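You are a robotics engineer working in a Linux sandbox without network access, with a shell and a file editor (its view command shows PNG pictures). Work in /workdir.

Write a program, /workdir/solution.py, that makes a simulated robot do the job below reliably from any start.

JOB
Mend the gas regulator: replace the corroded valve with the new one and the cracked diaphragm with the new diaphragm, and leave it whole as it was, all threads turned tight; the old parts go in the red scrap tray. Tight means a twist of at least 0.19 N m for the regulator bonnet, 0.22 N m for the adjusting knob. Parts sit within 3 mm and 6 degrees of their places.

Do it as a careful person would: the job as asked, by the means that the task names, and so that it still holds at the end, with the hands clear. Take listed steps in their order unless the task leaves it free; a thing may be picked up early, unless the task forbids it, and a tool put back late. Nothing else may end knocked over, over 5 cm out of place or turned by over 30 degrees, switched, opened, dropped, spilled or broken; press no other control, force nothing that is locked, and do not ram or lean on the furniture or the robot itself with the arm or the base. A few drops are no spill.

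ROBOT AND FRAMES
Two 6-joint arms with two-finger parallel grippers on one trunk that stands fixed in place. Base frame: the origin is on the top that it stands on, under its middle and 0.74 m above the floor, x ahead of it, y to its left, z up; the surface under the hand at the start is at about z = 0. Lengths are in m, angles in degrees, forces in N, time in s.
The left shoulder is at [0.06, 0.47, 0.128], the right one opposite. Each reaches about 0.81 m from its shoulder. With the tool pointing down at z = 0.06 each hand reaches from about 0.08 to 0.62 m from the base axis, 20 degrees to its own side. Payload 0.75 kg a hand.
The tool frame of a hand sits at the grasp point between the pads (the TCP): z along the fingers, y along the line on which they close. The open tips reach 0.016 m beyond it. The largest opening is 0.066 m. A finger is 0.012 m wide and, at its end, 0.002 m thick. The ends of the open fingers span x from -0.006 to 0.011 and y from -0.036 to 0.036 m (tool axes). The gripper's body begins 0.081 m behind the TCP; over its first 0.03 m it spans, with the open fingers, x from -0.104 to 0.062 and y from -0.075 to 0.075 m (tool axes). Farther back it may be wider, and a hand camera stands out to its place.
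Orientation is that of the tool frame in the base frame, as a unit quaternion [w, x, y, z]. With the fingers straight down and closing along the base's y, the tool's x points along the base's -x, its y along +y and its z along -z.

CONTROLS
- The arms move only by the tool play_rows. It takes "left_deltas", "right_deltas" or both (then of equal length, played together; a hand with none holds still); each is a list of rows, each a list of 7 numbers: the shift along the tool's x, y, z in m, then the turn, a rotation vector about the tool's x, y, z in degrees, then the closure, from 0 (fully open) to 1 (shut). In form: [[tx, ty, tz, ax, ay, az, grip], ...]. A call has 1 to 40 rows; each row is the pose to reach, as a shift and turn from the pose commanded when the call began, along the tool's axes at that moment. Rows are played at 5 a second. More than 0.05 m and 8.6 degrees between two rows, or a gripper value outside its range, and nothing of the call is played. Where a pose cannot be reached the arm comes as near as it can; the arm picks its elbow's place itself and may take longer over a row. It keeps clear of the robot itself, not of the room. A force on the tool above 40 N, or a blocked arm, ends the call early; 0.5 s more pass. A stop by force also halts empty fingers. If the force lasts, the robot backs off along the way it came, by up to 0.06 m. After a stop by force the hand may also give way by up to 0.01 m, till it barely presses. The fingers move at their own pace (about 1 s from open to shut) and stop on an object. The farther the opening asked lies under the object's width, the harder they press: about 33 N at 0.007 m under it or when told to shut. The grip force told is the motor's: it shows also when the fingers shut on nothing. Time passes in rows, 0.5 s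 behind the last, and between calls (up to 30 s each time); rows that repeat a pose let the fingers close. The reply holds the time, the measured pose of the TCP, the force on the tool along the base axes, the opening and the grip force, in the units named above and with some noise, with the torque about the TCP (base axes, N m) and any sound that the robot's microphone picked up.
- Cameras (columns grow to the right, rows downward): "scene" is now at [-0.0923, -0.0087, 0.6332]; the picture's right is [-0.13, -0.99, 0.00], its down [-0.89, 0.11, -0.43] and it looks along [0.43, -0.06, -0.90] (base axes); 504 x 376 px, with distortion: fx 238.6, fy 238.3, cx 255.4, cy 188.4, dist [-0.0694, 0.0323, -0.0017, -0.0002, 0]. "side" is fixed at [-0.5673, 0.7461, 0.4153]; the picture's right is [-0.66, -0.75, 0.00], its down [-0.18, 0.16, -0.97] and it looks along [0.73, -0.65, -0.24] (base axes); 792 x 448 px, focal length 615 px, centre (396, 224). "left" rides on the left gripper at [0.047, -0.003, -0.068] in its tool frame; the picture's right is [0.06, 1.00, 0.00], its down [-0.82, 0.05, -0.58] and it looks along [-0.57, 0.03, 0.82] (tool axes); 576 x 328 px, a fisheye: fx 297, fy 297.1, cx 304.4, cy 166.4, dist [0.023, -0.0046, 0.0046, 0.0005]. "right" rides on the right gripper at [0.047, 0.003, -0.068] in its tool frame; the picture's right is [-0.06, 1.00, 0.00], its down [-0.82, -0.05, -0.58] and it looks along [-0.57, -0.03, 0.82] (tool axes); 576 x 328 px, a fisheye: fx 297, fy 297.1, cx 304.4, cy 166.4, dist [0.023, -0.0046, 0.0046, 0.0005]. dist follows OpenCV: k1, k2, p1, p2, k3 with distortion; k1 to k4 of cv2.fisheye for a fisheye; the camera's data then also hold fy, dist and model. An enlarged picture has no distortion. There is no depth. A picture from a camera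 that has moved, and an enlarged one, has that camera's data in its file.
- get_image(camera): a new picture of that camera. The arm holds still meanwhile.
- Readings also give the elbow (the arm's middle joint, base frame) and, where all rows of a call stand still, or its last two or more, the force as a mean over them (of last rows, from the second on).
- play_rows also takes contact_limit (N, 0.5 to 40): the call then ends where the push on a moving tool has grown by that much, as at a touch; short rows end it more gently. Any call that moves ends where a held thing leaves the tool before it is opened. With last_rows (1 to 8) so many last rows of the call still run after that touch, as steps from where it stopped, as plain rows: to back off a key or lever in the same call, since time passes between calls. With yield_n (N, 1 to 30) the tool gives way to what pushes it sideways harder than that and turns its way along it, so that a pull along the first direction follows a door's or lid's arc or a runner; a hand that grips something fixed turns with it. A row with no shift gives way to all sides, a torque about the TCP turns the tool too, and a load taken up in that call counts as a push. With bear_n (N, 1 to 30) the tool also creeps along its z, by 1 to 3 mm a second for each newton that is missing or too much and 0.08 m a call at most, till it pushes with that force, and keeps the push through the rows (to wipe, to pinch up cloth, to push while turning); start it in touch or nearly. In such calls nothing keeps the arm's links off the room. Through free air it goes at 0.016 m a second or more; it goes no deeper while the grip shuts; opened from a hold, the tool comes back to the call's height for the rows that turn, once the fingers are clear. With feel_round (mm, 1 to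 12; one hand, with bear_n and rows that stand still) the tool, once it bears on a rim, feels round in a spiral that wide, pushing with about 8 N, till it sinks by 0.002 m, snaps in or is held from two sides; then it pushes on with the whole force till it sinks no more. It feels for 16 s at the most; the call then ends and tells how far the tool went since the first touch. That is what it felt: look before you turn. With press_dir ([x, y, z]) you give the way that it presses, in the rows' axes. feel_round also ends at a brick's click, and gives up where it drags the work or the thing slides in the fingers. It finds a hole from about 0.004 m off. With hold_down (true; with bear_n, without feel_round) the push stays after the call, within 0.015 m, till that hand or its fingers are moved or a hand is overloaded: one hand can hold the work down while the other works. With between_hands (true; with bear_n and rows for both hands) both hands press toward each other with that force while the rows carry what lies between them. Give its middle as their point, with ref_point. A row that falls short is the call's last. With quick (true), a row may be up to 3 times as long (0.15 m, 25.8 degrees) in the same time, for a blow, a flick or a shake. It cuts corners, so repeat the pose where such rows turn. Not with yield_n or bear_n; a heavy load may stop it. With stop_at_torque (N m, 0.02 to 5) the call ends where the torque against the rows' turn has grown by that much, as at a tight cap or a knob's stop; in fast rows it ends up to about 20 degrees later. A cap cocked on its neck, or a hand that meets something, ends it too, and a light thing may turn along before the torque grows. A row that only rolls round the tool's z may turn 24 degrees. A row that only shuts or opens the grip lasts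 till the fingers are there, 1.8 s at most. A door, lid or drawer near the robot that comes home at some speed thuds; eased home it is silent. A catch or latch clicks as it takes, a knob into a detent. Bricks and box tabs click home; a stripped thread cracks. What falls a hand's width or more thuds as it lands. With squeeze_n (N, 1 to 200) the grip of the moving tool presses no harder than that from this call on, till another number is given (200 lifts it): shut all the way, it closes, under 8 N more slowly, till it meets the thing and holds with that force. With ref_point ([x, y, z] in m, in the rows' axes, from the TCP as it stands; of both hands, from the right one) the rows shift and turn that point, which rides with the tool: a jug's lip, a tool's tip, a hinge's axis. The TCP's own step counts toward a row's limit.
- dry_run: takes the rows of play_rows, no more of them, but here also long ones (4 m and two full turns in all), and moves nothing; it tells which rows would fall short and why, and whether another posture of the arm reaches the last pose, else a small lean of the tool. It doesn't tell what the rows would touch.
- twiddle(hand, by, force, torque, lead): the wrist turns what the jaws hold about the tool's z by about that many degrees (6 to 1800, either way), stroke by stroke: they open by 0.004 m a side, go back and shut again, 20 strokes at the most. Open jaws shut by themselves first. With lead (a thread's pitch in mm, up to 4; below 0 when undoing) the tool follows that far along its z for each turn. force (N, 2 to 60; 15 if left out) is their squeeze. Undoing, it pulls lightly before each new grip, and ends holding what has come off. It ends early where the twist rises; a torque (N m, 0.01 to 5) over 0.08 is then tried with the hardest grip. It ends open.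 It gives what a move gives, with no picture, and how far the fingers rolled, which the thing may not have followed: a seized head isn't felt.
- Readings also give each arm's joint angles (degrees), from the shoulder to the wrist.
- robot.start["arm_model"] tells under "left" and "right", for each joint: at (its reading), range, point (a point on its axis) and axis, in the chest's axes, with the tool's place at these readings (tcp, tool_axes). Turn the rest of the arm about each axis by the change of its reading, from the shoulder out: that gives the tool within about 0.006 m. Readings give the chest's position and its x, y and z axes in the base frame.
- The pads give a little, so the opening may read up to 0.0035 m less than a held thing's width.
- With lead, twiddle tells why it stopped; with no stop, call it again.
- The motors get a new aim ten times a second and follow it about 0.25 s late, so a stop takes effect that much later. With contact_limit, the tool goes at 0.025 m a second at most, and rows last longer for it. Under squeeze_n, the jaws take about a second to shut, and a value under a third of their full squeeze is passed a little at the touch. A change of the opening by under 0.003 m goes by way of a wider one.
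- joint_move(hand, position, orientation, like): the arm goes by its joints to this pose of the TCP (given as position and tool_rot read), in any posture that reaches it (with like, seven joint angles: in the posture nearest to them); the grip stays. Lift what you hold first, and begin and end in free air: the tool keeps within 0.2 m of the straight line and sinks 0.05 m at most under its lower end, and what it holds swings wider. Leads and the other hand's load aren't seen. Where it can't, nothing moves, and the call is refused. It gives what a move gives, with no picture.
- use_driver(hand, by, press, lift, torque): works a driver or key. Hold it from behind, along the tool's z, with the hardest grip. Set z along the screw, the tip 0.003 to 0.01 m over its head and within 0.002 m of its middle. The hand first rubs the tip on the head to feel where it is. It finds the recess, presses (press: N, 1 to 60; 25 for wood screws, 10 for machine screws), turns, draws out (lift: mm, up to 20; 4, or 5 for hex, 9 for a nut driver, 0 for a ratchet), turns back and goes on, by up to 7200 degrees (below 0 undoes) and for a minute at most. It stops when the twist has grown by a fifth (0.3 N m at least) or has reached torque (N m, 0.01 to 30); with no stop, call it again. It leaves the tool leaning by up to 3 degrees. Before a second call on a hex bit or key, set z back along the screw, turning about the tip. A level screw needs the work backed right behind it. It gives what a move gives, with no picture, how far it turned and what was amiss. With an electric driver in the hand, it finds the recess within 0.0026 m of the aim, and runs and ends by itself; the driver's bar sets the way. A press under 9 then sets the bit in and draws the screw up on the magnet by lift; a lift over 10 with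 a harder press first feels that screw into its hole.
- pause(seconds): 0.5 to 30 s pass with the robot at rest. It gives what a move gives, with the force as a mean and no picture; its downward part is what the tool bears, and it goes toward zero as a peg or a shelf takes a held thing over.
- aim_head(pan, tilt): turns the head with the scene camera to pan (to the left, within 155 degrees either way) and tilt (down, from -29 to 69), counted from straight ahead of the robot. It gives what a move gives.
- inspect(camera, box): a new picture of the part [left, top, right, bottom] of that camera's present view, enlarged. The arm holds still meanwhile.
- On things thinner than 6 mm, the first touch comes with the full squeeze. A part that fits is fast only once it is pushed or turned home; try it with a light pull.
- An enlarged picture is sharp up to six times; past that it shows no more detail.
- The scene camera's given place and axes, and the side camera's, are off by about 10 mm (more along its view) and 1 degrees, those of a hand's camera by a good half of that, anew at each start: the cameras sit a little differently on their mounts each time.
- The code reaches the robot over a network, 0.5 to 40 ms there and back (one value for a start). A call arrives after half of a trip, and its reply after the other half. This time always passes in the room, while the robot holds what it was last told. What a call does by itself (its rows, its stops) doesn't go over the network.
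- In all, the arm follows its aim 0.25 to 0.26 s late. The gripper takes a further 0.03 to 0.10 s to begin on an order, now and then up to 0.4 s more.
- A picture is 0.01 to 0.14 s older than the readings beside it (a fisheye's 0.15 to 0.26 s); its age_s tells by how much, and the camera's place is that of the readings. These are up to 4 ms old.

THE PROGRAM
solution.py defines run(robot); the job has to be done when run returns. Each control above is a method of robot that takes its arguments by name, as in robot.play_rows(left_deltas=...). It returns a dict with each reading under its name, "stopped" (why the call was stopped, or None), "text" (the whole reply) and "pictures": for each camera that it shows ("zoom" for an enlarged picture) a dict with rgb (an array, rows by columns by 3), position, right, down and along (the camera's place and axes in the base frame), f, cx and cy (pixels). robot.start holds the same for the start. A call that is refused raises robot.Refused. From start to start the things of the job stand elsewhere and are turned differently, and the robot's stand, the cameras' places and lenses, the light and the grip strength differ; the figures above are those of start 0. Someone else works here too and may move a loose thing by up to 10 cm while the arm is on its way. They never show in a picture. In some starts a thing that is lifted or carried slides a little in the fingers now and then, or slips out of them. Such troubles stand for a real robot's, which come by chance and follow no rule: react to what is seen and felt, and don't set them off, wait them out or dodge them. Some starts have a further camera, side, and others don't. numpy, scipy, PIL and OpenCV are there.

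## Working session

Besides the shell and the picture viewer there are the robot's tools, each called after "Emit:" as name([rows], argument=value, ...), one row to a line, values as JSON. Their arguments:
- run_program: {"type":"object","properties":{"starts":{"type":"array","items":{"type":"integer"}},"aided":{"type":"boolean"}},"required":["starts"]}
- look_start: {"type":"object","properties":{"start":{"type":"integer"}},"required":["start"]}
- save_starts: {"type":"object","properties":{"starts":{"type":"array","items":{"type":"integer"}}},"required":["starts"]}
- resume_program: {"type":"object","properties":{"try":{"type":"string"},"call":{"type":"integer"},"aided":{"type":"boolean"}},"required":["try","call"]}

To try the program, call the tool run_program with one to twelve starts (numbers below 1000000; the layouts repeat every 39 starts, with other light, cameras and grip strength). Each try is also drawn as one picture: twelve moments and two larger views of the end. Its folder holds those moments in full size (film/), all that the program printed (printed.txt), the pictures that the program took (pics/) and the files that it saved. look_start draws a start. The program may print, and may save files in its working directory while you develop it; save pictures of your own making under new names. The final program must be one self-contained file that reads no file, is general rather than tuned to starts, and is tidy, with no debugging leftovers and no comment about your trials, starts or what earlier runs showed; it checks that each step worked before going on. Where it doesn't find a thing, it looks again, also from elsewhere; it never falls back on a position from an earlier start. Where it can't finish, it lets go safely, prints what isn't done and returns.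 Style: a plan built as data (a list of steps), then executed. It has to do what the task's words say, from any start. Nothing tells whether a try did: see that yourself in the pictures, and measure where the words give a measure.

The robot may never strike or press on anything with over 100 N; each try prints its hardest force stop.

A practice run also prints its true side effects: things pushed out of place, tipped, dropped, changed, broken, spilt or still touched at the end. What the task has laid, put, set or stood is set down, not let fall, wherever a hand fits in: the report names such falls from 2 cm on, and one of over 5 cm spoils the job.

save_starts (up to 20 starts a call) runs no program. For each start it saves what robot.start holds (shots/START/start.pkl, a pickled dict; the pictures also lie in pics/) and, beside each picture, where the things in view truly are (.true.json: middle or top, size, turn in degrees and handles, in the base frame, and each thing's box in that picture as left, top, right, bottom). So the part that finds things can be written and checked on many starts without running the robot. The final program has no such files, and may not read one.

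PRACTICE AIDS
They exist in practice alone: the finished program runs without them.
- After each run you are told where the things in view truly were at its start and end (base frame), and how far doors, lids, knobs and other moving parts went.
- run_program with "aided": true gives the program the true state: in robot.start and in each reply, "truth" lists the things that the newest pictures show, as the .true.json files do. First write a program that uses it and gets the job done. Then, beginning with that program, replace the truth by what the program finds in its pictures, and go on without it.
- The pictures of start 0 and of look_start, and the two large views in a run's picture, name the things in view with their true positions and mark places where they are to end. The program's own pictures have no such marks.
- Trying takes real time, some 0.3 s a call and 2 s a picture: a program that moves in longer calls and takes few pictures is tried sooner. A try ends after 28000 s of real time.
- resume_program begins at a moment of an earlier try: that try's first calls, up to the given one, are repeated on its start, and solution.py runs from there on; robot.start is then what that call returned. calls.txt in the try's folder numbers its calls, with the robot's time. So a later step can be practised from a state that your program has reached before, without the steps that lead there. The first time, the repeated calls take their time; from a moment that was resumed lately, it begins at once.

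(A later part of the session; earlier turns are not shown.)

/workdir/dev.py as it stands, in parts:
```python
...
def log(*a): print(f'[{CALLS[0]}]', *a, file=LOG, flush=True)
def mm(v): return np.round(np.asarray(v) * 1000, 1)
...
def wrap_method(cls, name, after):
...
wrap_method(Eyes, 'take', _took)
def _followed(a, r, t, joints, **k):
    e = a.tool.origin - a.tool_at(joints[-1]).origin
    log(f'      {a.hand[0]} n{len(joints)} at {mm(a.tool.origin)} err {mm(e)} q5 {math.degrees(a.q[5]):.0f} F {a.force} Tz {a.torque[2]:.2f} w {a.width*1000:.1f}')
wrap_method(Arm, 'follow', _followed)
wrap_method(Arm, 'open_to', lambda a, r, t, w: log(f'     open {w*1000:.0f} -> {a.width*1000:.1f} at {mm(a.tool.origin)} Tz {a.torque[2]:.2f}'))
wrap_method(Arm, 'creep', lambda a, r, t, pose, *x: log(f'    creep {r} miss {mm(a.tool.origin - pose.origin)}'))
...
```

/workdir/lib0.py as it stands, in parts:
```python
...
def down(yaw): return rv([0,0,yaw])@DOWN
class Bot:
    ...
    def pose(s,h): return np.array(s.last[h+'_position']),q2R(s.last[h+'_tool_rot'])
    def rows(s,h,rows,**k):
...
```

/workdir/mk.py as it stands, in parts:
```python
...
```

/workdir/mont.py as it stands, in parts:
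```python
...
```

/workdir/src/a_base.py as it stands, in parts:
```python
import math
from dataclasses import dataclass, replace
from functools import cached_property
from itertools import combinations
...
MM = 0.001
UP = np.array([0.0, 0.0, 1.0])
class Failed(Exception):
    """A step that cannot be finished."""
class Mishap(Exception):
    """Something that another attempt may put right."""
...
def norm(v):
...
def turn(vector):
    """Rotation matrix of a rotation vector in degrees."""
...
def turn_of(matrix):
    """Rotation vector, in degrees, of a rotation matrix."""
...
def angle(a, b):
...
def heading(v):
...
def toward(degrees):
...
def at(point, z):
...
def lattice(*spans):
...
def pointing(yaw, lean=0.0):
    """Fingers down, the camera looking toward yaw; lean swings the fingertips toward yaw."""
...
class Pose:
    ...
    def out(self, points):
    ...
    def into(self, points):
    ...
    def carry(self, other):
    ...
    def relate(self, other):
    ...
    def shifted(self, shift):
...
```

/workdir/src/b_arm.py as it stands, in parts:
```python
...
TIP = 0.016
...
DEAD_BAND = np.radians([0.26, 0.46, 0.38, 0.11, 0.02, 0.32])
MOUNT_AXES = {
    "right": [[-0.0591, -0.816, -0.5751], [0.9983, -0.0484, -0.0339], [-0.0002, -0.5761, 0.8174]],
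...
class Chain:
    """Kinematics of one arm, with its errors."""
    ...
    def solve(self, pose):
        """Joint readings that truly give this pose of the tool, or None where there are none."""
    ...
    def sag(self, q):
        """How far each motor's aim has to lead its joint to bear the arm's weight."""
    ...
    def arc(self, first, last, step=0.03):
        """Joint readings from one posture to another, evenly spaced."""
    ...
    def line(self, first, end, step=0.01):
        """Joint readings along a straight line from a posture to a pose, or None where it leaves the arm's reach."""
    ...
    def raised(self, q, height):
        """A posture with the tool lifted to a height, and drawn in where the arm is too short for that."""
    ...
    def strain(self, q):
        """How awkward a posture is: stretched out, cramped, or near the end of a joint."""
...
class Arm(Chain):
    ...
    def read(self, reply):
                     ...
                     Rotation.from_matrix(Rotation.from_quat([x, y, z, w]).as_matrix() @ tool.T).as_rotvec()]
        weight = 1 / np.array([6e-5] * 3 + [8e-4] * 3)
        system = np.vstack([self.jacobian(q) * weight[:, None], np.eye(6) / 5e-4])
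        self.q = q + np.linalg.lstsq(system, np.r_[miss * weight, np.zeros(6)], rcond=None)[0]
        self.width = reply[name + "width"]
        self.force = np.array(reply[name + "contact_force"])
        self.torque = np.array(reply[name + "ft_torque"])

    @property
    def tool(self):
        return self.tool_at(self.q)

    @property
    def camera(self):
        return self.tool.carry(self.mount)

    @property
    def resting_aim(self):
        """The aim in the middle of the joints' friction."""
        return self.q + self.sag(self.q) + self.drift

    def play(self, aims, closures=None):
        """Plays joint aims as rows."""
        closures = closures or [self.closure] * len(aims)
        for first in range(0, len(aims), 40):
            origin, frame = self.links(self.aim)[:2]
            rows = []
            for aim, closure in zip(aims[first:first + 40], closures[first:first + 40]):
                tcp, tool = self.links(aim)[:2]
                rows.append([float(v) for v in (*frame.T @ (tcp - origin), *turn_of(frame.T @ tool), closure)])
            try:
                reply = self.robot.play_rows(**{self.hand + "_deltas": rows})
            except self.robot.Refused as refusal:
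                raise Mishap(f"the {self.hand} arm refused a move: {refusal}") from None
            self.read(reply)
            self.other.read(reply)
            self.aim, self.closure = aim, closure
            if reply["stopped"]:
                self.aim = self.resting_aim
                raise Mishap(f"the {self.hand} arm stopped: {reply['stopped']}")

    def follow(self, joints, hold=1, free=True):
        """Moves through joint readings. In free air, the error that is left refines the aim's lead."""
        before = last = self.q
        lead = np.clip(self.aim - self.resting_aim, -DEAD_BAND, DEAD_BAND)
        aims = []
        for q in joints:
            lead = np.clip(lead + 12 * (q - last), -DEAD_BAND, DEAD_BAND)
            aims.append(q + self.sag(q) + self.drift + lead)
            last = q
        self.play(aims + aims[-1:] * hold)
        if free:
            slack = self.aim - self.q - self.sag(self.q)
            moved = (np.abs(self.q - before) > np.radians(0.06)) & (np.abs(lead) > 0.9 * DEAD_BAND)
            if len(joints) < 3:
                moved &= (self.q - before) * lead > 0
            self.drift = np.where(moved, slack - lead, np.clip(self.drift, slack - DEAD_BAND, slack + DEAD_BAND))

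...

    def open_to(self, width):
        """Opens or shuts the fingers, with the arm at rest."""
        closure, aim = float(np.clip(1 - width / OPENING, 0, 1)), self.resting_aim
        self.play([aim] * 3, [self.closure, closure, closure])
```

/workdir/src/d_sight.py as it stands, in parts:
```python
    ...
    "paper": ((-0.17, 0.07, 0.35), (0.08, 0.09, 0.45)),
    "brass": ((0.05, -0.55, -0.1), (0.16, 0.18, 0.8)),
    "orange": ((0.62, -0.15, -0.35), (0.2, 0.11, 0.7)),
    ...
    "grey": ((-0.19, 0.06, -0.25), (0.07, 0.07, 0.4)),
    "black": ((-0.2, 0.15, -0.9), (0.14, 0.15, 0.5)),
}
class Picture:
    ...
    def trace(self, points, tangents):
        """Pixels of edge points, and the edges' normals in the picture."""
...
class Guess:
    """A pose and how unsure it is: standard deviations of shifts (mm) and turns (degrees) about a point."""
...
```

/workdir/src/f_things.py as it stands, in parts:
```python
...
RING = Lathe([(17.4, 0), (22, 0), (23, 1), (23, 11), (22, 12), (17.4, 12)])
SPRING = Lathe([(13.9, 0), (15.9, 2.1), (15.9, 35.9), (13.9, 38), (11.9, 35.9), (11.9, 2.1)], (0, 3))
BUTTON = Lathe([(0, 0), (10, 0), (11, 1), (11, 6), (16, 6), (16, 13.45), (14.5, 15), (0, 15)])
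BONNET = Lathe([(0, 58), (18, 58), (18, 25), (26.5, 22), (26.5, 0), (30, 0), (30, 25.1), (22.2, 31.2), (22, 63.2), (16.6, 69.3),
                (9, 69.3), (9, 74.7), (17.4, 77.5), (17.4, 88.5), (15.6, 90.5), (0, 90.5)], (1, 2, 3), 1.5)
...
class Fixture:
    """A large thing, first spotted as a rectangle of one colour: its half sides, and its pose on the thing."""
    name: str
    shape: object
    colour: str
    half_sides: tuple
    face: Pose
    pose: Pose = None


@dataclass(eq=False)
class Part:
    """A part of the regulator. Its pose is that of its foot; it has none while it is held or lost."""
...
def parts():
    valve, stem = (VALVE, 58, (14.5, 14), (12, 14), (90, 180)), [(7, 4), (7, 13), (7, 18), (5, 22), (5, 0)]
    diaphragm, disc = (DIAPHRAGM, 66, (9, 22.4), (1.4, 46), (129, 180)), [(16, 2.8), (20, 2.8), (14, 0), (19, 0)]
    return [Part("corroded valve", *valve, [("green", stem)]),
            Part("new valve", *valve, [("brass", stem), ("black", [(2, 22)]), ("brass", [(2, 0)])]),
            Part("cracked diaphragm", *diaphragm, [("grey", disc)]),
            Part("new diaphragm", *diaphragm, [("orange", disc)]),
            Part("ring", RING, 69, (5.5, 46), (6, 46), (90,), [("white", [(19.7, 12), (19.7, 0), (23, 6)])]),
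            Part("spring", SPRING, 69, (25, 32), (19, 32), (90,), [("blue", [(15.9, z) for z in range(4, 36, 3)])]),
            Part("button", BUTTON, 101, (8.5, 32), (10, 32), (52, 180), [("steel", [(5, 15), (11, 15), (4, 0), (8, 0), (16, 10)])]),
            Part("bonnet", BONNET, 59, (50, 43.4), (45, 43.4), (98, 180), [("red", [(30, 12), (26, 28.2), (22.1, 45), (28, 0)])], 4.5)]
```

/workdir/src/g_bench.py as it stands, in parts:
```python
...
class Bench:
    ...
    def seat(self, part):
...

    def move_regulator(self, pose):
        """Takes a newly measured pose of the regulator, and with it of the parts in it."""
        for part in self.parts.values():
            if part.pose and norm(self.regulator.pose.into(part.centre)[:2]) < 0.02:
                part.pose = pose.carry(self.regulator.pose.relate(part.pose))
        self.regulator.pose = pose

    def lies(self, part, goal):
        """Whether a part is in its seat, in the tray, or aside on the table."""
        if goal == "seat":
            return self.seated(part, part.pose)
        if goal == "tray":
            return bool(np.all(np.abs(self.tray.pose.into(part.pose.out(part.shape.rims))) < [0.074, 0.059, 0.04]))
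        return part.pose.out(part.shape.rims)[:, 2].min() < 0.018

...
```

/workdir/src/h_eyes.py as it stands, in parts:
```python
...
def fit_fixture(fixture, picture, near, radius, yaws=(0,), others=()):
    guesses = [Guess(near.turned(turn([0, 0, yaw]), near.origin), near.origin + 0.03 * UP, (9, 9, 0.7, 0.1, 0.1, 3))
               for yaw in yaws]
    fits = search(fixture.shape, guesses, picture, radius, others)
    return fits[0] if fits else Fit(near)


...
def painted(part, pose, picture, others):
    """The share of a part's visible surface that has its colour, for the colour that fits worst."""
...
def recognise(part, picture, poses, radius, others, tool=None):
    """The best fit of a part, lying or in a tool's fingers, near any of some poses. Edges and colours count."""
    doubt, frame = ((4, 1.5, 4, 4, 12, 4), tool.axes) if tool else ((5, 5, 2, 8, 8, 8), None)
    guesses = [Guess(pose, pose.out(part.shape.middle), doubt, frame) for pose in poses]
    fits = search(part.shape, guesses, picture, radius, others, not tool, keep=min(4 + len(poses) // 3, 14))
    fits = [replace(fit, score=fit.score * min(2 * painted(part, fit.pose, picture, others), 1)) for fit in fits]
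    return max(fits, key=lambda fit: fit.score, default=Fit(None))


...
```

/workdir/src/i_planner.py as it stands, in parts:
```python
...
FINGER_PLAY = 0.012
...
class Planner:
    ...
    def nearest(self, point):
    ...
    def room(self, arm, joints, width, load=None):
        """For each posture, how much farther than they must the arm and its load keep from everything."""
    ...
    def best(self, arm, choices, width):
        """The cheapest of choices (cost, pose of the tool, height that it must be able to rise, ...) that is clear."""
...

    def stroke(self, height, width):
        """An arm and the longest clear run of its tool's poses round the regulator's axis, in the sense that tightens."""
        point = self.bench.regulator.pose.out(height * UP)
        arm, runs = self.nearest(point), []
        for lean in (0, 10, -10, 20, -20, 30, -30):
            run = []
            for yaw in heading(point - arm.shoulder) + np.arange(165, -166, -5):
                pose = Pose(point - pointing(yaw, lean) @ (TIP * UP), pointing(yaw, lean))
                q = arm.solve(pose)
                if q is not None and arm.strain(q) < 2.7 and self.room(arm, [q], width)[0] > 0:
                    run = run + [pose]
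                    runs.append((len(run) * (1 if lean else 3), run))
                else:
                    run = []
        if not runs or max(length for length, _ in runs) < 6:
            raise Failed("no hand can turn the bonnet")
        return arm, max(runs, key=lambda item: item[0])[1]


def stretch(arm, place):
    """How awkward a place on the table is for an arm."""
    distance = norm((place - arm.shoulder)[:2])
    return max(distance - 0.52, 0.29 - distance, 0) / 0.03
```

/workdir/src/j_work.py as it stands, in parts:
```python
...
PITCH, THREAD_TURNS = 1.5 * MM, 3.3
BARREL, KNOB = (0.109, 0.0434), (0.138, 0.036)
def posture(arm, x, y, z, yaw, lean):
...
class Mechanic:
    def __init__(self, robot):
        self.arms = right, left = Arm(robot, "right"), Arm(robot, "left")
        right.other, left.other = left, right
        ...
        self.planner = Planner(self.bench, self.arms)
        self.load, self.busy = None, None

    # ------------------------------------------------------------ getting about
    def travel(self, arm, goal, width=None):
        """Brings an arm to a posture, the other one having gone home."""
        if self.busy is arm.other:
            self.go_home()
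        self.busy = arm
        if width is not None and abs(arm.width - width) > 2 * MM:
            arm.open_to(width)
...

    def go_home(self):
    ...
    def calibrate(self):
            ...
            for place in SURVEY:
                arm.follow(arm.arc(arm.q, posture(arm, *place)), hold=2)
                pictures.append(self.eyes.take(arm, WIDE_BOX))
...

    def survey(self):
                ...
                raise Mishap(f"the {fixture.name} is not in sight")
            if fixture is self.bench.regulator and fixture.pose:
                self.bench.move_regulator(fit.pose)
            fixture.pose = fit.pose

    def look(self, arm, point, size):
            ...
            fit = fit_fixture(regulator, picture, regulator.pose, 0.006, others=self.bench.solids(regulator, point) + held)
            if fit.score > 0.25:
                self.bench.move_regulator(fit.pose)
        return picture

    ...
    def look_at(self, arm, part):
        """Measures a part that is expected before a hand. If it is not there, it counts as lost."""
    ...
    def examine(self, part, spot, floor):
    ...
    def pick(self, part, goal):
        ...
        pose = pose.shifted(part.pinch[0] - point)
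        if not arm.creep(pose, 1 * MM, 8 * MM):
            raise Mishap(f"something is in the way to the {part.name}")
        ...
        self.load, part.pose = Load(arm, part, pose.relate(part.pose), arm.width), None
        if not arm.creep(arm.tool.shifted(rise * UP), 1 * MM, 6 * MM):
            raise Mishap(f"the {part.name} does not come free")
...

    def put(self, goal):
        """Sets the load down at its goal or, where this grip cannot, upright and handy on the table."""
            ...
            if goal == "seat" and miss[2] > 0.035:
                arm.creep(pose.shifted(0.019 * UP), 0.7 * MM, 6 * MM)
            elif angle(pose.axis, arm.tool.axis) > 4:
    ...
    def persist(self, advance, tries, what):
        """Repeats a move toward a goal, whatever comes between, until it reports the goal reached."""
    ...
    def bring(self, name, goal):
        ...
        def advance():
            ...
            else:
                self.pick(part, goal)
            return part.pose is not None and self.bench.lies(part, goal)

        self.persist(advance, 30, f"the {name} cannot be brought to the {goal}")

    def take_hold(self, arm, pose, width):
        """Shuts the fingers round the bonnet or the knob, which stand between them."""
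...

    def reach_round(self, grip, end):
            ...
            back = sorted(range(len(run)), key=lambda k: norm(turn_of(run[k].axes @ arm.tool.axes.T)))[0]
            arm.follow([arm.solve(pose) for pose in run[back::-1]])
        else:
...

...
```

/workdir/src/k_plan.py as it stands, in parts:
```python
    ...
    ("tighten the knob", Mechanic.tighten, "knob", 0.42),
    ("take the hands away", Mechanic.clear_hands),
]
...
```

```bash
cd /workdir
python3 - <<'E'
s=open('src/b_arm.py').read()
a=s.index('    def follow(self');b=s.index('    def open_to')
s=s[:a]+'''    def follow(self, joints, hold=3, free=True):
        """Moves through joint readings, and rests there for some rows."""
        before = last = self.q
        lead, aims = self.lead, []
        for q in joints:
            lead = np.clip(lead + 12 * (q - last) / DEAD_BAND, -1, 1)
            aims.append(q + self.sag(q) + self.drift + lead * DEAD_BAND)
            last = q
        self.play(aims + aims[-1:] * hold)
        if free:
            self.learn(before, lead)

    def learn(self, before, lead):
        """In free air, a joint that has moved has come to rest at the edge of its friction, which shows the drift."""
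        slack = self.aim - self.q - self.sag(self.q)
        moved = (np.abs(lead) > 0.9) & (np.abs(self.q - before) > np.radians(0.05))
        self.drift = np.clip(np.where(moved, slack - lead * DEAD_BAND, self.drift), slack - DEAD_BAND, slack + DEAD_BAND)

    def move(self, pose, step=0.01):
        joints = self.line(self.q, pose, step)
        if joints is None:
            raise Mishap(f"the {self.hand} arm cannot reach {np.round(pose.origin, 3)}")
        self.follow(joints)

    def nudge(self, pose):
        """One short step. Joints that stick stay put where the wrist can do their part, above all if they had to turn back."""
        before, tool = self.q, self.tool
        miss = np.r_[pose.origin - tool.origin, np.radians(turn_of(pose.axes @ tool.axes.T))]
        if norm(miss[:3]) > 0.012 or norm(miss[3:]) > 0.07:
            return self.move(pose)
        jacobian, miss = self.jacobian(before + self.zeros) / NUDGE_SLACK[:, None], miss / NUDGE_SLACK
        options = []
        for moving in lattice([0, 1], [0, 1], [0, 1], [1], [1], [0, 1]):
            step = moving * np.linalg.lstsq(jacobian * moving, miss, rcond=None)[0]
            options.append((norm(jacobian @ step - miss) ** 2 + RELUCTANCE @ (moving * (1.2 - self.lead * np.sign(step))), step))
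        step = min(options, key=lambda option: option[0])[1]
        lead = np.where(step, np.sign(step), HELD * self.lead)
        self.play([before + step + self.sag(before + step) + self.drift + lead * DEAD_BAND] * 3)
        self.learn(before, lead * ((self.q - before) * step > 0))

    def creep(self, pose, within=0.6 * MM, step=4 * MM):
        """Goes straight up or down to a pose in short steps, each set right sideways. Tells whether it got there."""
        way = np.sign(pose.origin[2] - self.tool.origin[2])
        force, corrections = None, 0
        for _ in range(80):
            miss = pose.origin - self.tool.origin
            if corrections < 4 and (norm(miss[:2]) > within or norm(turn_of(pose.axes @ self.tool.axes.T)) > 3):
                self.nudge(pose.shifted(-miss[2] * UP))
                corrections += 1
                continue
            if way * miss[2] < max(within, 0.8 * MM):
                return True
            drift, corrections = self.drift, 0
            height = self.tool.origin[2] + way * np.clip(way * miss[2], 1.5 * MM, step)
            self.nudge(Pose(at(pose.origin, height), pose.axes))
            if force is None or way * (height - self.tool.origin[2]) < 0.8 * MM:
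                force = self.force[2]
            elif way * (force - self.force[2]) > 5:
                self.drift = drift
                return False
        return False

'''+s[b:]
s=s.replace('''    def play(self, aims''','''    @property
    def lead(self):
        """Where the aim stands within the joints' friction, from -1 to 1."""
        return np.clip((self.aim - self.resting_aim) / DEAD_BAND, -1, 1)

    def play(self, aims''')
s=s.replace('''MOUNT_AXES = {''','''# What a short step may miss by, in place and in turn, and what it costs to move each joint through its friction.
NUDGE_SLACK = np.r_[np.array([0.3, 0.3, 1.0]) * MM, np.radians([0.7, 0.7, 1.5])]
RELUCTANCE = np.array([1.0, 2.0, 2.0, 0.0, 0.0, 0.5])
HELD = 0.6
MOUNT_AXES = {''')
open('src/b_arm.py','w').write(s)
E
cat > t21.py <<'E'
from off import *
class Sim(Arm):
    def __init__(s,rng,q):
        Chain.__init__(s,'right');s.rng=rng;s.q=s.qt=q;s.drift=np.zeros(6);s.aim=s.resting_aim;s.n=np.zeros(6);s.force=np.zeros(3);s.calls=0;s.trace=[]
        s.db=DEAD_BAND*rng.uniform(.8,1.25,6);s.b=np.radians(rng.normal(0,.2,6))
    def play(s,aims,closures=None):
        s.calls+=1
        for a in aims:
            d=s.jacobian(a)@(a-s.aim);m=min((norm(d[:3])+.2*norm(d[3:]))/.0005,1)
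            for k in range(2):
                r=1-.12*m;s.n=r*s.n+math.sqrt(1-r*r)*s.rng.normal(0,1,6)*np.r_[[.00075]*3,np.radians([.08]*3)]
                t=a+np.linalg.solve(s.jacobian(a),s.n)-s.sag(s.qt)-s.b;s.qt=np.clip(s.qt,t-s.db,t+s.db)
            s.aim=a
        s.q=s.qt+np.radians(s.rng.normal(0,.012,6));s.trace.append(s.tool.origin)
def trial(seed,r,within,step,way):
    rng=np.random.default_rng(seed);c=Chain('right');p=c.shoulder+r*toward(60);goal=Pose(at(p,.1),pointing(rng.uniform(-60,180)))
    a=Sim(rng,c.solve(goal.shifted([-.03,-.05,.06])))
    a.follow(a.arc(a.q,c.solve(goal.shifted(rng.normal(0,.0015,3)+.025*UP))))
    if way>0:
        a.creep(goal,within,step);a.play([a.resting_aim]*3);goal=a.tool.shifted(.025*UP)
    a.calls=0;a.trace=[];a.creep(goal,within,step);T=(np.array(a.trace)-goal.origin)*1000
    lat=np.linalg.norm(T[:,:2],axis=1);down=np.r_[0,np.diff(T[:,2])]*way>1
    return a.calls,lat[-1],T[-1,2],np.sqrt(np.mean(lat[down]**2)),lat[down].max(),angle(a.tool.axis,goal.axis)
def test(label):
    print(label)
    for within,step,way in ((.6,4,-1),(1.2,8,-1),(1.2,6,1)):
        for r in (.33,.53):
            X=np.array([trial(k,r,within*MM,step*MM,way) for k in range(40)])
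            print(f'  {within} {step} {way} r{r}: calls {X[:,0].mean():.1f}/{X[:,0].max():.0f} final lat {X[:,1].mean():.2f}/{X[:,1].max():.2f} z {X[:,2].mean():.1f}±{X[:,2].std():.1f} step lat {X[:,3].mean():.2f} max {np.percentile(X[:,4],90):.2f} tilt {X[:,5].mean():.2f}/{X[:,5].max():.2f}')
test('base')
HELD=0.0;test('held0');HELD=1.0;test('held1');HELD=.6
RELUCTANCE=RELUCTANCE*3;test('rel3');RELUCTANCE=RELUCTANCE/9;test('rel/3')
E
python3 t21.py
```

```text
base
  0.6 4 -1 r0.33: calls 10.9/16 final lat 0.31/0.57 z -0.3±0.6 step lat 0.72 max 2.12 tilt 0.59/1.41
  0.6 4 -1 r0.53: calls 13.5/24 final lat 0.41/1.14 z -0.6±1.0 step lat 0.84 max 2.34 tilt 0.69/1.54
  1.2 8 -1 r0.33: calls 4.8/7 final lat 0.46/1.15 z 0.2±0.6 step lat 0.82 max 2.21 tilt 0.43/1.00
  1.2 8 -1 r0.53: calls 5.2/8 final lat 0.47/1.02 z -0.4±1.0 step lat 0.89 max 2.44 tilt 0.70/1.35
  1.2 6 1 r0.33: calls 4.7/7 final lat 0.49/1.03 z -0.2±0.5 step lat 0.60 max 1.56 tilt 0.28/0.91
  1.2 6 1 r0.53: calls 4.9/8 final lat 0.48/1.12 z 0.3±1.1 step lat 0.67 max 1.72 tilt 0.49/2.15
held0
  0.6 4 -1 r0.33: calls 10.9/16 final lat 0.31/0.57 z -0.3±0.6 step lat 0.72 max 2.12 tilt 0.59/1.41
  0.6 4 -1 r0.53: calls 13.5/24 final lat 0.41/1.14 z -0.6±1.0 step lat 0.84 max 2.34 tilt 0.69/1.54
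  1.2 8 -1 r0.33: calls 4.8/7 final lat 0.46/1.15 z 0.2±0.6 step lat 0.82 max 2.21 tilt 0.43/1.00
  1.2 8 -1 r0.53: calls 5.2/8 final lat 0.47/1.02 z -0.4±1.0 step lat 0.89 max 2.44 tilt 0.70/1.35
  1.2 6 1 r0.33: calls 4.7/7 final lat 0.49/1.03 z -0.2±0.5 step lat 0.60 max 1.56 tilt 0.28/0.91
  1.2 6 1 r0.53: calls 4.9/8 final lat 0.48/1.12 z 0.3±1.1 step lat 0.67 max 1.72 tilt 0.49/2.15
held1
  0.6 4 -1 r0.33: calls 10.9/16 final lat 0.31/0.57 z -0.3±0.6 step lat 0.72 max 2.12 tilt 0.59/1.41
  0.6 4 -1 r0.53: calls 13.5/24 final lat 0.41/1.14 z -0.6±1.0 step lat 0.84 max 2.34 tilt 0.69/1.54
  1.2 8 -1 r0.33: calls 4.8/7 final lat 0.46/1.15 z 0.2±0.6 step lat 0.82 max 2.21 tilt 0.43/1.00
  1.2 8 -1 r0.53: calls 5.2/8 final lat 0.47/1.02 z -0.4±1.0 step lat 0.89 max 2.44 tilt 0.70/1.35
  1.2 6 1 r0.33: calls 4.7/7 final lat 0.49/1.03 z -0.2±0.5 step lat 0.60 max 1.56 tilt 0.28/0.91
  1.2 6 1 r0.53: calls 4.9/8 final lat 0.48/1.12 z 0.3±1.1 step lat 0.67 max 1.72 tilt 0.49/2.15
rel3
  0.6 4 -1 r0.33: calls 10.9/16 final lat 0.31/0.57 z -0.3±0.6 step lat 0.72 max 2.12 tilt 0.59/1.41
  0.6 4 -1 r0.53: calls 13.5/24 final lat 0.41/1.14 z -0.6±1.0 step lat 0.84 max 2.34 tilt 0.69/1.54
  1.2 8 -1 r0.33: calls 4.8/7 final lat 0.46/1.15 z 0.2±0.6 step lat 0.82 max 2.21 tilt 0.43/1.00
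  1.2 8 -1 r0.53: calls 5.2/8 final lat 0.47/1.02 z -0.4±1.0 step lat 0.89 max 2.44 tilt 0.70/1.35
  1.2 6 1 r0.33: calls 4.7/7 final lat 0.49/1.03 z -0.2±0.5 step lat 0.60 max 1.56 tilt 0.28/0.91
  1.2 6 1 r0.53: calls 4.9/8 final lat 0.48/1.12 z 0.3±1.1 step lat 0.67 max 1.72 tilt 0.49/2.15
rel/3
  0.6 4 -1 r0.33: calls 10.9/16 final lat 0.31/0.57 z -0.3±0.6 step lat 0.72 max 2.12 tilt 0.59/1.41
  0.6 4 -1 r0.53: calls 13.5/24 final lat 0.41/1.14 z -0.6±1.0 step lat 0.84 max 2.34 tilt 0.69/1.54
  1.2 8 -1 r0.33: calls 4.8/7 final lat 0.46/1.15 z 0.2±0.6 step lat 0.82 max 2.21 tilt 0.43/1.00
  1.2 8 -1 r0.53: calls 5.2/8 final lat 0.47/1.02 z -0.4±1.0 step lat 0.89 max 2.44 tilt 0.70/1.35
  1.2 6 1 r0.33: calls 4.7/7 final lat 0.49/1.03 z -0.2±0.5 step lat 0.60 max 1.56 tilt 0.28/0.91
  1.2 6 1 r0.53: calls 4.9/8 final lat 0.48/1.12 z 0.3±1.1 step lat 0.67 max 1.72 tilt 0.49/2.15
```

```bash
cd /workdir && python3 - <<'E'
s=open('t21.py').read()
s=s[:s.index('def test')]+'''import off
def test(label):
    o=[]
    for within,step,way in ((.6,4,-1),):
        for r in (.33,.53):
            X=np.array([trial(k,r,within*MM,step*MM,way) for k in range(100)])
            o.append(f'calls {X[:,0].mean():.1f}/{X[:,0].max():.0f} z {X[:,2].mean():.1f}±{X[:,2].std():.1f} lat {X[:,3].mean():.2f} max {np.percentile(X[:,4],90):.2f} tilt {X[:,5].mean():.2f}/{X[:,5].max():.1f}')
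    print(f'{label:9}',' | '.join(o))
test('base')
for h in (0,.3,1): off.HELD=h;test(f'held{h}')
off.HELD=.6;R0=off.RELUCTANCE
for k in (.3,3): off.RELUCTANCE=R0*k;test(f'rel{k}')
off.RELUCTANCE=R0
def learn(self,before,lead):
    slack = self.aim - self.q - self.sag(self.q)
    moved = (np.abs(lead) > 0.9) & (np.abs(self.q - before) > np.radians(0.05))
    moved[4]=True
    Ji=np.linalg.inv(self.jacobian(self.q))*np.r_[[.0005]*3,np.radians([.06]*3)];S=Ji@Ji.T+np.eye(6)*np.radians(A)**2
    inn=(slack-lead*DEAD_BAND-self.drift)[moved]
    d=self.drift+S[:,moved]@np.linalg.solve(S[np.ix_(moved,moved)]+np.eye(moved.sum())*np.radians(B)**2,inn)
    self.drift=np.clip(d,slack-DEAD_BAND,slack+DEAD_BAND)
Sim.learn=learn
for A,B in ((.03,.01),(.03,.04),(.08,.02),(.08,.06)): test(f'kal{A},{B}')
'''
open('t21.py','w').write(s)
E
python3 t21.py
```

```text
base      calls 11.2/30 z -0.2±0.6 lat 0.75 max 2.32 tilt 0.55/1.4 | calls 13.6/24 z -0.8±1.3 lat 0.85 max 2.22 tilt 0.64/1.6
held0     calls 12.3/60 z -0.1±0.6 lat 0.75 max 2.25 tilt 0.55/1.3 | calls 14.9/31 z -0.8±1.5 lat 0.89 max 2.14 tilt 0.45/1.5
held0.3   calls 12.1/55 z -0.1±0.6 lat 0.78 max 2.25 tilt 0.55/1.4 | calls 14.5/26 z -0.8±1.3 lat 0.87 max 2.12 tilt 0.53/1.5
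held1     calls 11.4/20 z -0.3±0.7 lat 0.77 max 2.28 tilt 0.50/1.1 | calls 13.6/20 z -0.6±1.0 lat 0.84 max 2.48 tilt 0.75/1.9
rel0.3    calls 11.8/18 z -0.1±0.7 lat 0.77 max 2.16 tilt 0.29/0.7 | calls 14.0/29 z -0.7±1.1 lat 0.88 max 2.41 tilt 0.29/0.9
rel3      calls 18.1/80 z -0.1±0.7 lat 0.74 max 2.27 tilt 0.64/1.9 | calls 14.6/41 z -0.7±1.4 lat 0.77 max 2.20 tilt 1.43/2.9
kal0.03,0.01 calls 10.8/19 z -0.3±0.7 lat 0.66 max 1.69 tilt 0.56/1.3 | calls 12.0/21 z -0.5±0.9 lat 0.65 max 1.60 tilt 0.56/1.2
kal0.03,0.04 calls 10.7/18 z -0.2±0.7 lat 0.65 max 1.58 tilt 0.51/1.2 | calls 11.5/20 z -0.5±0.9 lat 0.66 max 1.62 tilt 0.60/2.0
kal0.08,0.02 calls 10.6/20 z -0.3±0.8 lat 0.67 max 1.84 tilt 0.53/1.2 | calls 12.0/20 z -0.7±1.1 lat 0.66 max 1.67 tilt 0.59/1.5
kal0.08,0.06 calls 10.6/16 z -0.2±0.6 lat 0.66 max 1.72 tilt 0.54/1.2 | calls 11.8/20 z -0.7±1.1 lat 0.67 max 1.63 tilt 0.61/1.4
```

```bash
cd /workdir && python3 - <<'E'
def sub(f,*pairs):
    s=open(f).read()
    for a,b in zip(pairs[::2],pairs[1::2]):
        assert s.count(a)==1,(f,a,s.count(a));s=s.replace(a,b)
    open(f,'w').write(s)
open('ed.py','w').write('''def sub(f,*pairs):
    f=f if '/' in f or '.' in f else __import__('glob').glob(f'src/{f}_*')[0]
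    s=open(f).read()
    for a,b in zip(pairs[::2],pairs[1::2]):
        assert s.count(a)==1,(f,a,s.count(a));s=s.replace(a,b)
    open(f,'w').write(s)
def between(f,a,b,new):
    f=f if '/' in f or '.' in f else __import__('glob').glob(f'src/{f}_*')[0]
    s=open(f).read();assert s.count(a)==1,(a,s.count(a));i=s.index(a);j=s.index(b,i) if b else len(s)
    open(f,'w').write(s[:i]+new+s[j:])
''')
E
python3 - <<'E'
from ed import *
sub('b','HELD = 0.6\n','AIM_JITTER = np.r_[[0.5 * MM] * 3, np.radians([0.06] * 3)]\n',
'np.array([1.0, 2.0, 2.0, 0.0, 0.0, 0.5])','np.array([0.7, 1.4, 1.4, 0.0, 0.0, 0.5])',
'np.sign(step), HELD * self.lead)','np.sign(step), self.lead)',
'''        before = last = self.q
        lead, aims''','''        if any(q is None for q in joints):
            raise Mishap(f"the way leaves the reach of the {self.hand} arm")
        before = last = self.q
        lead, aims''')
between('b','    def learn(self','    def move(self','''    def learn(self, before, lead):
        """In free air, a joint that has moved rests at the edge of its friction. That shows how the aim has drifted."""
        slack = self.aim - self.q - self.sag(self.q)
        moved = (np.abs(lead) > 0.9) & (np.abs(self.q - before) > np.radians(0.05)) | (DEAD_BAND < np.radians(0.05))
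        jitter = np.linalg.inv(self.jacobian(self.q)) * AIM_JITTER
        linked = (jitter @ jitter.T + np.eye(6) * np.radians(0.04) ** 2)[:, moved]
        gain = linked @ np.linalg.inv(linked[moved] + np.eye(moved.sum()) * np.radians(0.03) ** 2)
        drift = self.drift + gain @ (slack - lead * DEAD_BAND - self.drift)[moved]
        self.drift = np.clip(drift, slack - DEAD_BAND, slack + DEAD_BAND)

''')
sub('d','"brass": ((0.05, -0.55, -0.1), (0.16, 0.18, 0.8))','"brass": ((0.05, -0.62, -0.2), (0.16, 0.21, 0.8))',
'"black": ((-0.2, 0.15, -0.9), (0.14, 0.15, 0.5))','"black": ((-0.18, 0.13, -1.35), (0.14, 0.15, 0.6))')
sub('f','[(13.9, 0), (15.9, 2.1), (15.9, 35.9), (13.9, 38), (11.9, 35.9), (11.9, 2.1)]','[(14, 0), (16.1, 2.1), (16.1, 36), (14, 38), (12.1, 36), (12.1, 2.1)]',
'[(15.9, z) for z in range(4, 36, 3)]','[(14, 0), (16.1, 10), (16.1, 19), (16.1, 28), (14, 38)]',
'''    pose: Pose = None

    @property
    def centre''','''    sharpness: float = 1.0  # how well its edges show
    pose: Pose = None

    @property
    def centre''',
'''Part("bonnet", BONNET, 59, (50, 43.4), (45, 43.4), (98, 180), [("red", [(30, 12), (26, 28.2), (22.1, 45), (28, 0)])], 4.5)]''',
'''Part("bonnet", BONNET, 59, (50, 43.4), (45, 43.4), (98, 180), [("red", [(30, 12), (26, 28.2), (22.1, 45), (28, 0)])],
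                 thread=4.5, sharpness=0.7)]''')
between('g','    def move_regulator','    def lies','''    def move(self, fixture, pose):
        """Takes a newly measured pose of a fixture, and with it of the parts on it."""
        for part in self.parts.values():
            if fixture.pose and part.pose and np.all(np.abs(fixture.pose.into(part.centre)[:2]) < np.array(fixture.half_sides) * MM):
                part.pose = pose.carry(fixture.pose.relate(part.pose))
        fixture.pose = pose

''')
sub('h','''    guesses = [Guess(near.turned(turn([0, 0, yaw]), near.origin), near.origin + 0.03 * UP, (9, 9, 0.7, 0.1, 0.1, 3))
               for yaw in yaws]''','''    foot, facing = at(near.origin, 0), heading(near.axes[:, 0])
    guesses = [Guess(Pose(foot, turn([0, 0, facing + yaw])), foot + 0.03 * UP, (9, 9, 0.7, 0.1, 0.1, 3)) for yaw in yaws]''',
'''    fits = [replace(fit, score=fit.score * min(2 * painted(part, fit.pose, picture, others), 1)) for fit in fits]
''','''    for fit in fits:
        fit.score *= (1 if tool else min(2 * painted(part, fit.pose, picture, others), 1)) / part.sharpness
''')
between('i','    def stroke(','def stretch','''    def stroke(self, height, width):
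        """An arm, a pose of its tool round the regulator's axis, and the longest clear clockwise turn from there."""
        point = self.bench.regulator.pose.out(height * UP)
        arm, strokes = self.nearest(point), []
        for lean in (0, 10, -10, 20, -20, 30, -30):
            run = []
            for yaw in heading(point - arm.shoulder) + np.arange(165, -166, -5):
                pose = Pose(point - pointing(yaw, lean) @ (TIP * UP), pointing(yaw, lean))
                q = arm.solve(pose)
                run = run + [pose] if q is not None and arm.strain(q) < 2.7 and self.room(arm, [q], width)[0] > 0 else []
                if len(run) > 5:
                    strokes.append((len(run) * (1 if lean else 3), run[0], 5.0 * (len(run) - 1)))
        if not strokes:
            raise Failed("no hand can turn the bonnet")
        return (arm, *max(strokes, key=lambda stroke: stroke[0])[1:])


def spun(tool, degrees):
    """A pose of a tool turned round the upright line through its fingertips."""
    return tool.turned(turn([0, 0, degrees]), tool.out(TIP * UP))


''')
sub('j','''        if self.busy is arm.other:
            self.go_home()
''','''        if goal is None:
            raise Mishap(f"the {arm.hand} arm does not reach that far")
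        if self.busy is arm.other:
            self.go_home()
''','''            if fixture is self.bench.regulator and fixture.pose:
                self.bench.move_regulator(fit.pose)
            fixture.pose = fit.pose
''','''            self.bench.move(fixture, fit.pose)
''','''            if fit.score > 0.25:
                self.bench.move_regulator(fit.pose)''','''            if fit.score > 0.38:
                self.bench.move(regulator, fit.pose)''',
'posture(arm, *place)), hold=2)','posture(arm, *place)))',
'''        if not arm.creep(pose, 1 * MM, 8 * MM):''','''        if not arm.creep(pose, 1.2 * MM, 8 * MM):''',
'''        if not arm.creep(arm.tool.shifted(rise * UP), 1 * MM, 6 * MM):''','''        if not arm.creep(arm.tool.shifted(rise * UP), 1.2 * MM, 6 * MM):''',
'''pose.shifted(0.019 * UP), 0.7 * MM, 6 * MM)''','''pose.shifted(0.019 * UP), 1 * MM, 6 * MM)''',
'''            else:
                self.pick(part, goal)
            return part.pose is not None and self.bench.lies(part, goal)

        self.persist(advance, 30, f"the {name} cannot be brought to the {goal}")
''','''            elif not self.bench.lies(part, goal):
                self.pick(part, goal)
            return part.pose is not None and self.bench.lies(part, goal)

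        self.persist(advance, 30, f"the {name} cannot be brought to the {goal}")

    def confirm(self, name, goal):
        """Looks whether a part still lies where it was brought, and brings it there again if not."""
        part = self.bench.parts[name]
        self.examine(part, part.centre, part.pose.out(part.shape.rims)[:, 2].min())
        self.bring(name, goal)
''')
between('j','    def take_hold(',None,'''    def rise(self):
        """How far the bonnet stands over its seat."""
        return self.bonnet.pose.origin[2] - self.bench.seat(self.bonnet).origin[2]

    def take_hold(self, grip, undoing):
        """Grips the bonnet or the knob where a stroke begins. Returns the arm, its tool's pose and the stroke's length."""
        bonnet, (height, width) = self.bonnet, grip
        self.bring("bonnet", "seat")
        arm, pose, span = self.planner.stroke(height + self.rise(), width + FINGER_PLAY)
        pose = spun(pose, -span) if undoing else pose
        if arm is self.busy and norm(arm.tool.out(TIP * UP) - pose.out(TIP * UP)) < 0.006:
            arm.follow(arm.arc(arm.q, arm.q) + [arm.solve(spun(pose, a)) for a in self.way_back(arm, pose, span, undoing)])
        else:
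            above = pose.origin[2] + bonnet.pose.out(BONNET.height * UP)[2] + 0.012 - pose.out(TIP * UP)[2]
            self.travel(arm, arm.raised(arm.solve(pose), above), width + FINGER_PLAY)
            before = self.bench.regulator.pose.origin
            self.look_at(arm, bonnet)
            pose = pose.shifted(at(self.bench.regulator.pose.origin - before, 0))
        arm.creep(pose, 1 * MM, 8 * MM)
        arm.open_to(0)
        if abs(arm.width - width) > 0.006:
            raise Mishap("the fingers have missed the bonnet")
        return arm, Pose(arm.tool.origin, pose.axes), span

    @staticmethod
    def way_back(arm, pose, span, undoing):
        angles = np.linspace(0, span if undoing else -span, 2 + int(span / 8))
        return angles[np.argmin([norm(turn_of(spun(pose, a).axes @ arm.tool.axes.T)) for a in angles])::-1]

    def let_go(self, arm, grip, done):
        arm.open_to(grip[1] + FINGER_PLAY)
        if done:
            arm.follow(arm.arc(arm.q, arm.raised(arm.q, 0.182), 0.008))

    def unscrew(self):
        """Turns the bonnet off its thread by its barrel; the knob stays in it."""
        bonnet, turned = self.bonnet, 0.0

        def advance():
            nonlocal turned
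            arm, pose, span = self.take_hold(BARREL, True)
            left = max(360 * THREAD_TURNS - turned, 0)
            angles = np.arange(0, min(span, left + 90), 8)
            arm.follow([arm.solve(spun(pose, a).shifted(min(a, left) / 360 * PITCH * UP)) for a in angles], free=False)
            turned += angles[-1]
            bonnet.pose = self.bench.seat(bonnet).shifted(min(turned / 360 * PITCH, bonnet.thread * MM) * UP)
            free = False
            if turned > 360 * THREAD_TURNS:
                low = arm.tool
                free = arm.creep(low.shifted(0.008 * UP), 1.2 * MM)
                arm.creep(low, 1.2 * MM)
            self.let_go(arm, BARREL, free)
            return free

        self.persist(advance, 40, "the bonnet does not come off its thread")

    def tighten(self, name, torque):
        """Turns the bonnet or the knob in until it resists with a torque, and sees that the bonnet has come right down."""
        bonnet, (grip, pace) = self.bonnet, {"bonnet": (BARREL, 7.0), "knob": (KNOB, 0.7)}[name]

        def advance():
            arm, pose, span = self.take_hold(grip, False)
            turned = 0.0
            while turned + pace < span and arm.torque[2] < torque:
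                angles = np.minimum(turned + pace * np.arange(1, 4 if arm.torque[2] < 0.2 else 2), span)
                arm.follow([arm.solve(spun(pose, -a).shifted(-(2 * MM + a / 360 * PITCH) * UP)) for a in angles], 0, free=False)
                turned = angles[-1]
            tight = arm.torque[2] >= torque
            bonnet.pose = self.bench.seat(bonnet).shifted(max(self.rise() - turned / 360 * PITCH, 0) * UP)
            self.let_go(arm, grip, tight)
            if tight:
                self.look_at(arm, bonnet)
                if self.rise() > 1.6 * MM:
                    self.unscrew()
                    self.bring("bonnet", "table")
                    raise Mishap("the bonnet has jammed on its thread")
            return tight

        self.persist(advance, 40, f"the {name} does not get tight")

    def clear_hands(self):
        """Sets down whatever is still held and takes the arms out of the way."""
        self.persist(lambda: self.put("table") if self.load else self.go_home() or True, 6, "the hands cannot be taken away")
''')
sub('j','arm.follow(arm.arc(arm.q, arm.q) + [arm.solve','arm.follow([arm.solve',
'''        self.load, self.busy = None, None
''','''        self.bonnet = self.bench.parts["bonnet"]
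        self.load, self.busy = None, None
''')
sub('k','''    ("take the hands away"''','''    ("see that the cracked diaphragm is in the tray", Mechanic.confirm, "cracked diaphragm", "tray"),
    ("see that the corroded valve is in the tray", Mechanic.confirm, "corroded valve", "tray"),
    ("take the hands away"''',
'''            return
''','''            with suppress(Failed):
                mechanic.clear_hands()
            return
''')
sub('a','import math\n','import math\nfrom contextlib import suppress\n')
sub('dev.py','''wrap_method(Arm, 'follow', _followed)''','''wrap_method(Arm, 'follow', _followed)
wrap_method(Arm, 'nudge', lambda a, r, t, pose: log(f'      {a.hand[0]} nudge at {mm(a.tool.origin)} err {mm(a.tool.origin - pose.origin)} tilt {angle(a.tool.axis, pose.axis):.1f} F {a.force} w {a.width*1000:.1f}'))''',
'def _followed(a, r, t, joints, **k)','def _followed(a, r, t, joints, *x, **k)')
E
python3 mk.py && python3 t21.py 2>&1 | head -1; python3 t13.py 1 15 | tail -30
```

```text
base      calls 10.9/16 z -0.5±0.7 lat 0.65 max 1.70 tilt 0.42/0.9 | calls 12.6/20 z -0.5±0.9 lat 0.70 max 1.75 tilt 0.62/1.4
1 ERR Traceback (most recent call last):
  File "/workdir/t13.py", line 41, in <module>
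    try: check(s,bench_of(s))
         ~~~~~^^^^^^^^^^^^^^^
  File "/workdir/t13.py", line 20, in check
    a,run=PL.stroke(.109,.0554);o.append(f'stroke {a.hand[0]}{5*len(run)}/{180-run[0].tilt:.0f}')
    ^^^^^
ValueError: too many values to unpack (expected 2)

   cpu 1
15 ERR Traceback (most recent call last):
  File "/workdir/t13.py", line 41, in <module>
    try: check(s,bench_of(s))
         ~~~~~^^^^^^^^^^^^^^^
  File "/workdir/t13.py", line 20, in check
    a,run=PL.stroke(.109,.0554);o.append(f'stroke {a.hand[0]}{5*len(run)}/{180-run[0].tilt:.0f}')
    ^^^^^
ValueError: too many values to unpack (expected 2)

   cpu 0
```

```bash
cd /workdir && sed -i 's/a,run=PL.stroke(.109,.0554);o.append(f.stroke {a.hand\[0\]}{5\*len(run)}\/{180-run\[0\].tilt:.0f}.)/a,po,sp=PL.stroke(.109,.0554);o.append(f"stroke {a.hand[0]}{sp}\/{180-po.tilt:.0f}")/' t13.py && sed -n 20,21p t13.py | cut -c1-200; free -m
```

```text
    a,po,sp=PL.stroke(.109,.0554);o.append(f"stroke {a.hand[0]}{sp}/{180-po.tilt:.0f}")
    a,run=PL.stroke(.138,.048);o.append(f'{5*len(run)}/{180-run[0].tilt:.0f}')
               total        used        free      shared  buff/cache   available
Mem:            3984         299        3636          13         270        3684
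Swap:              0           0           0
```

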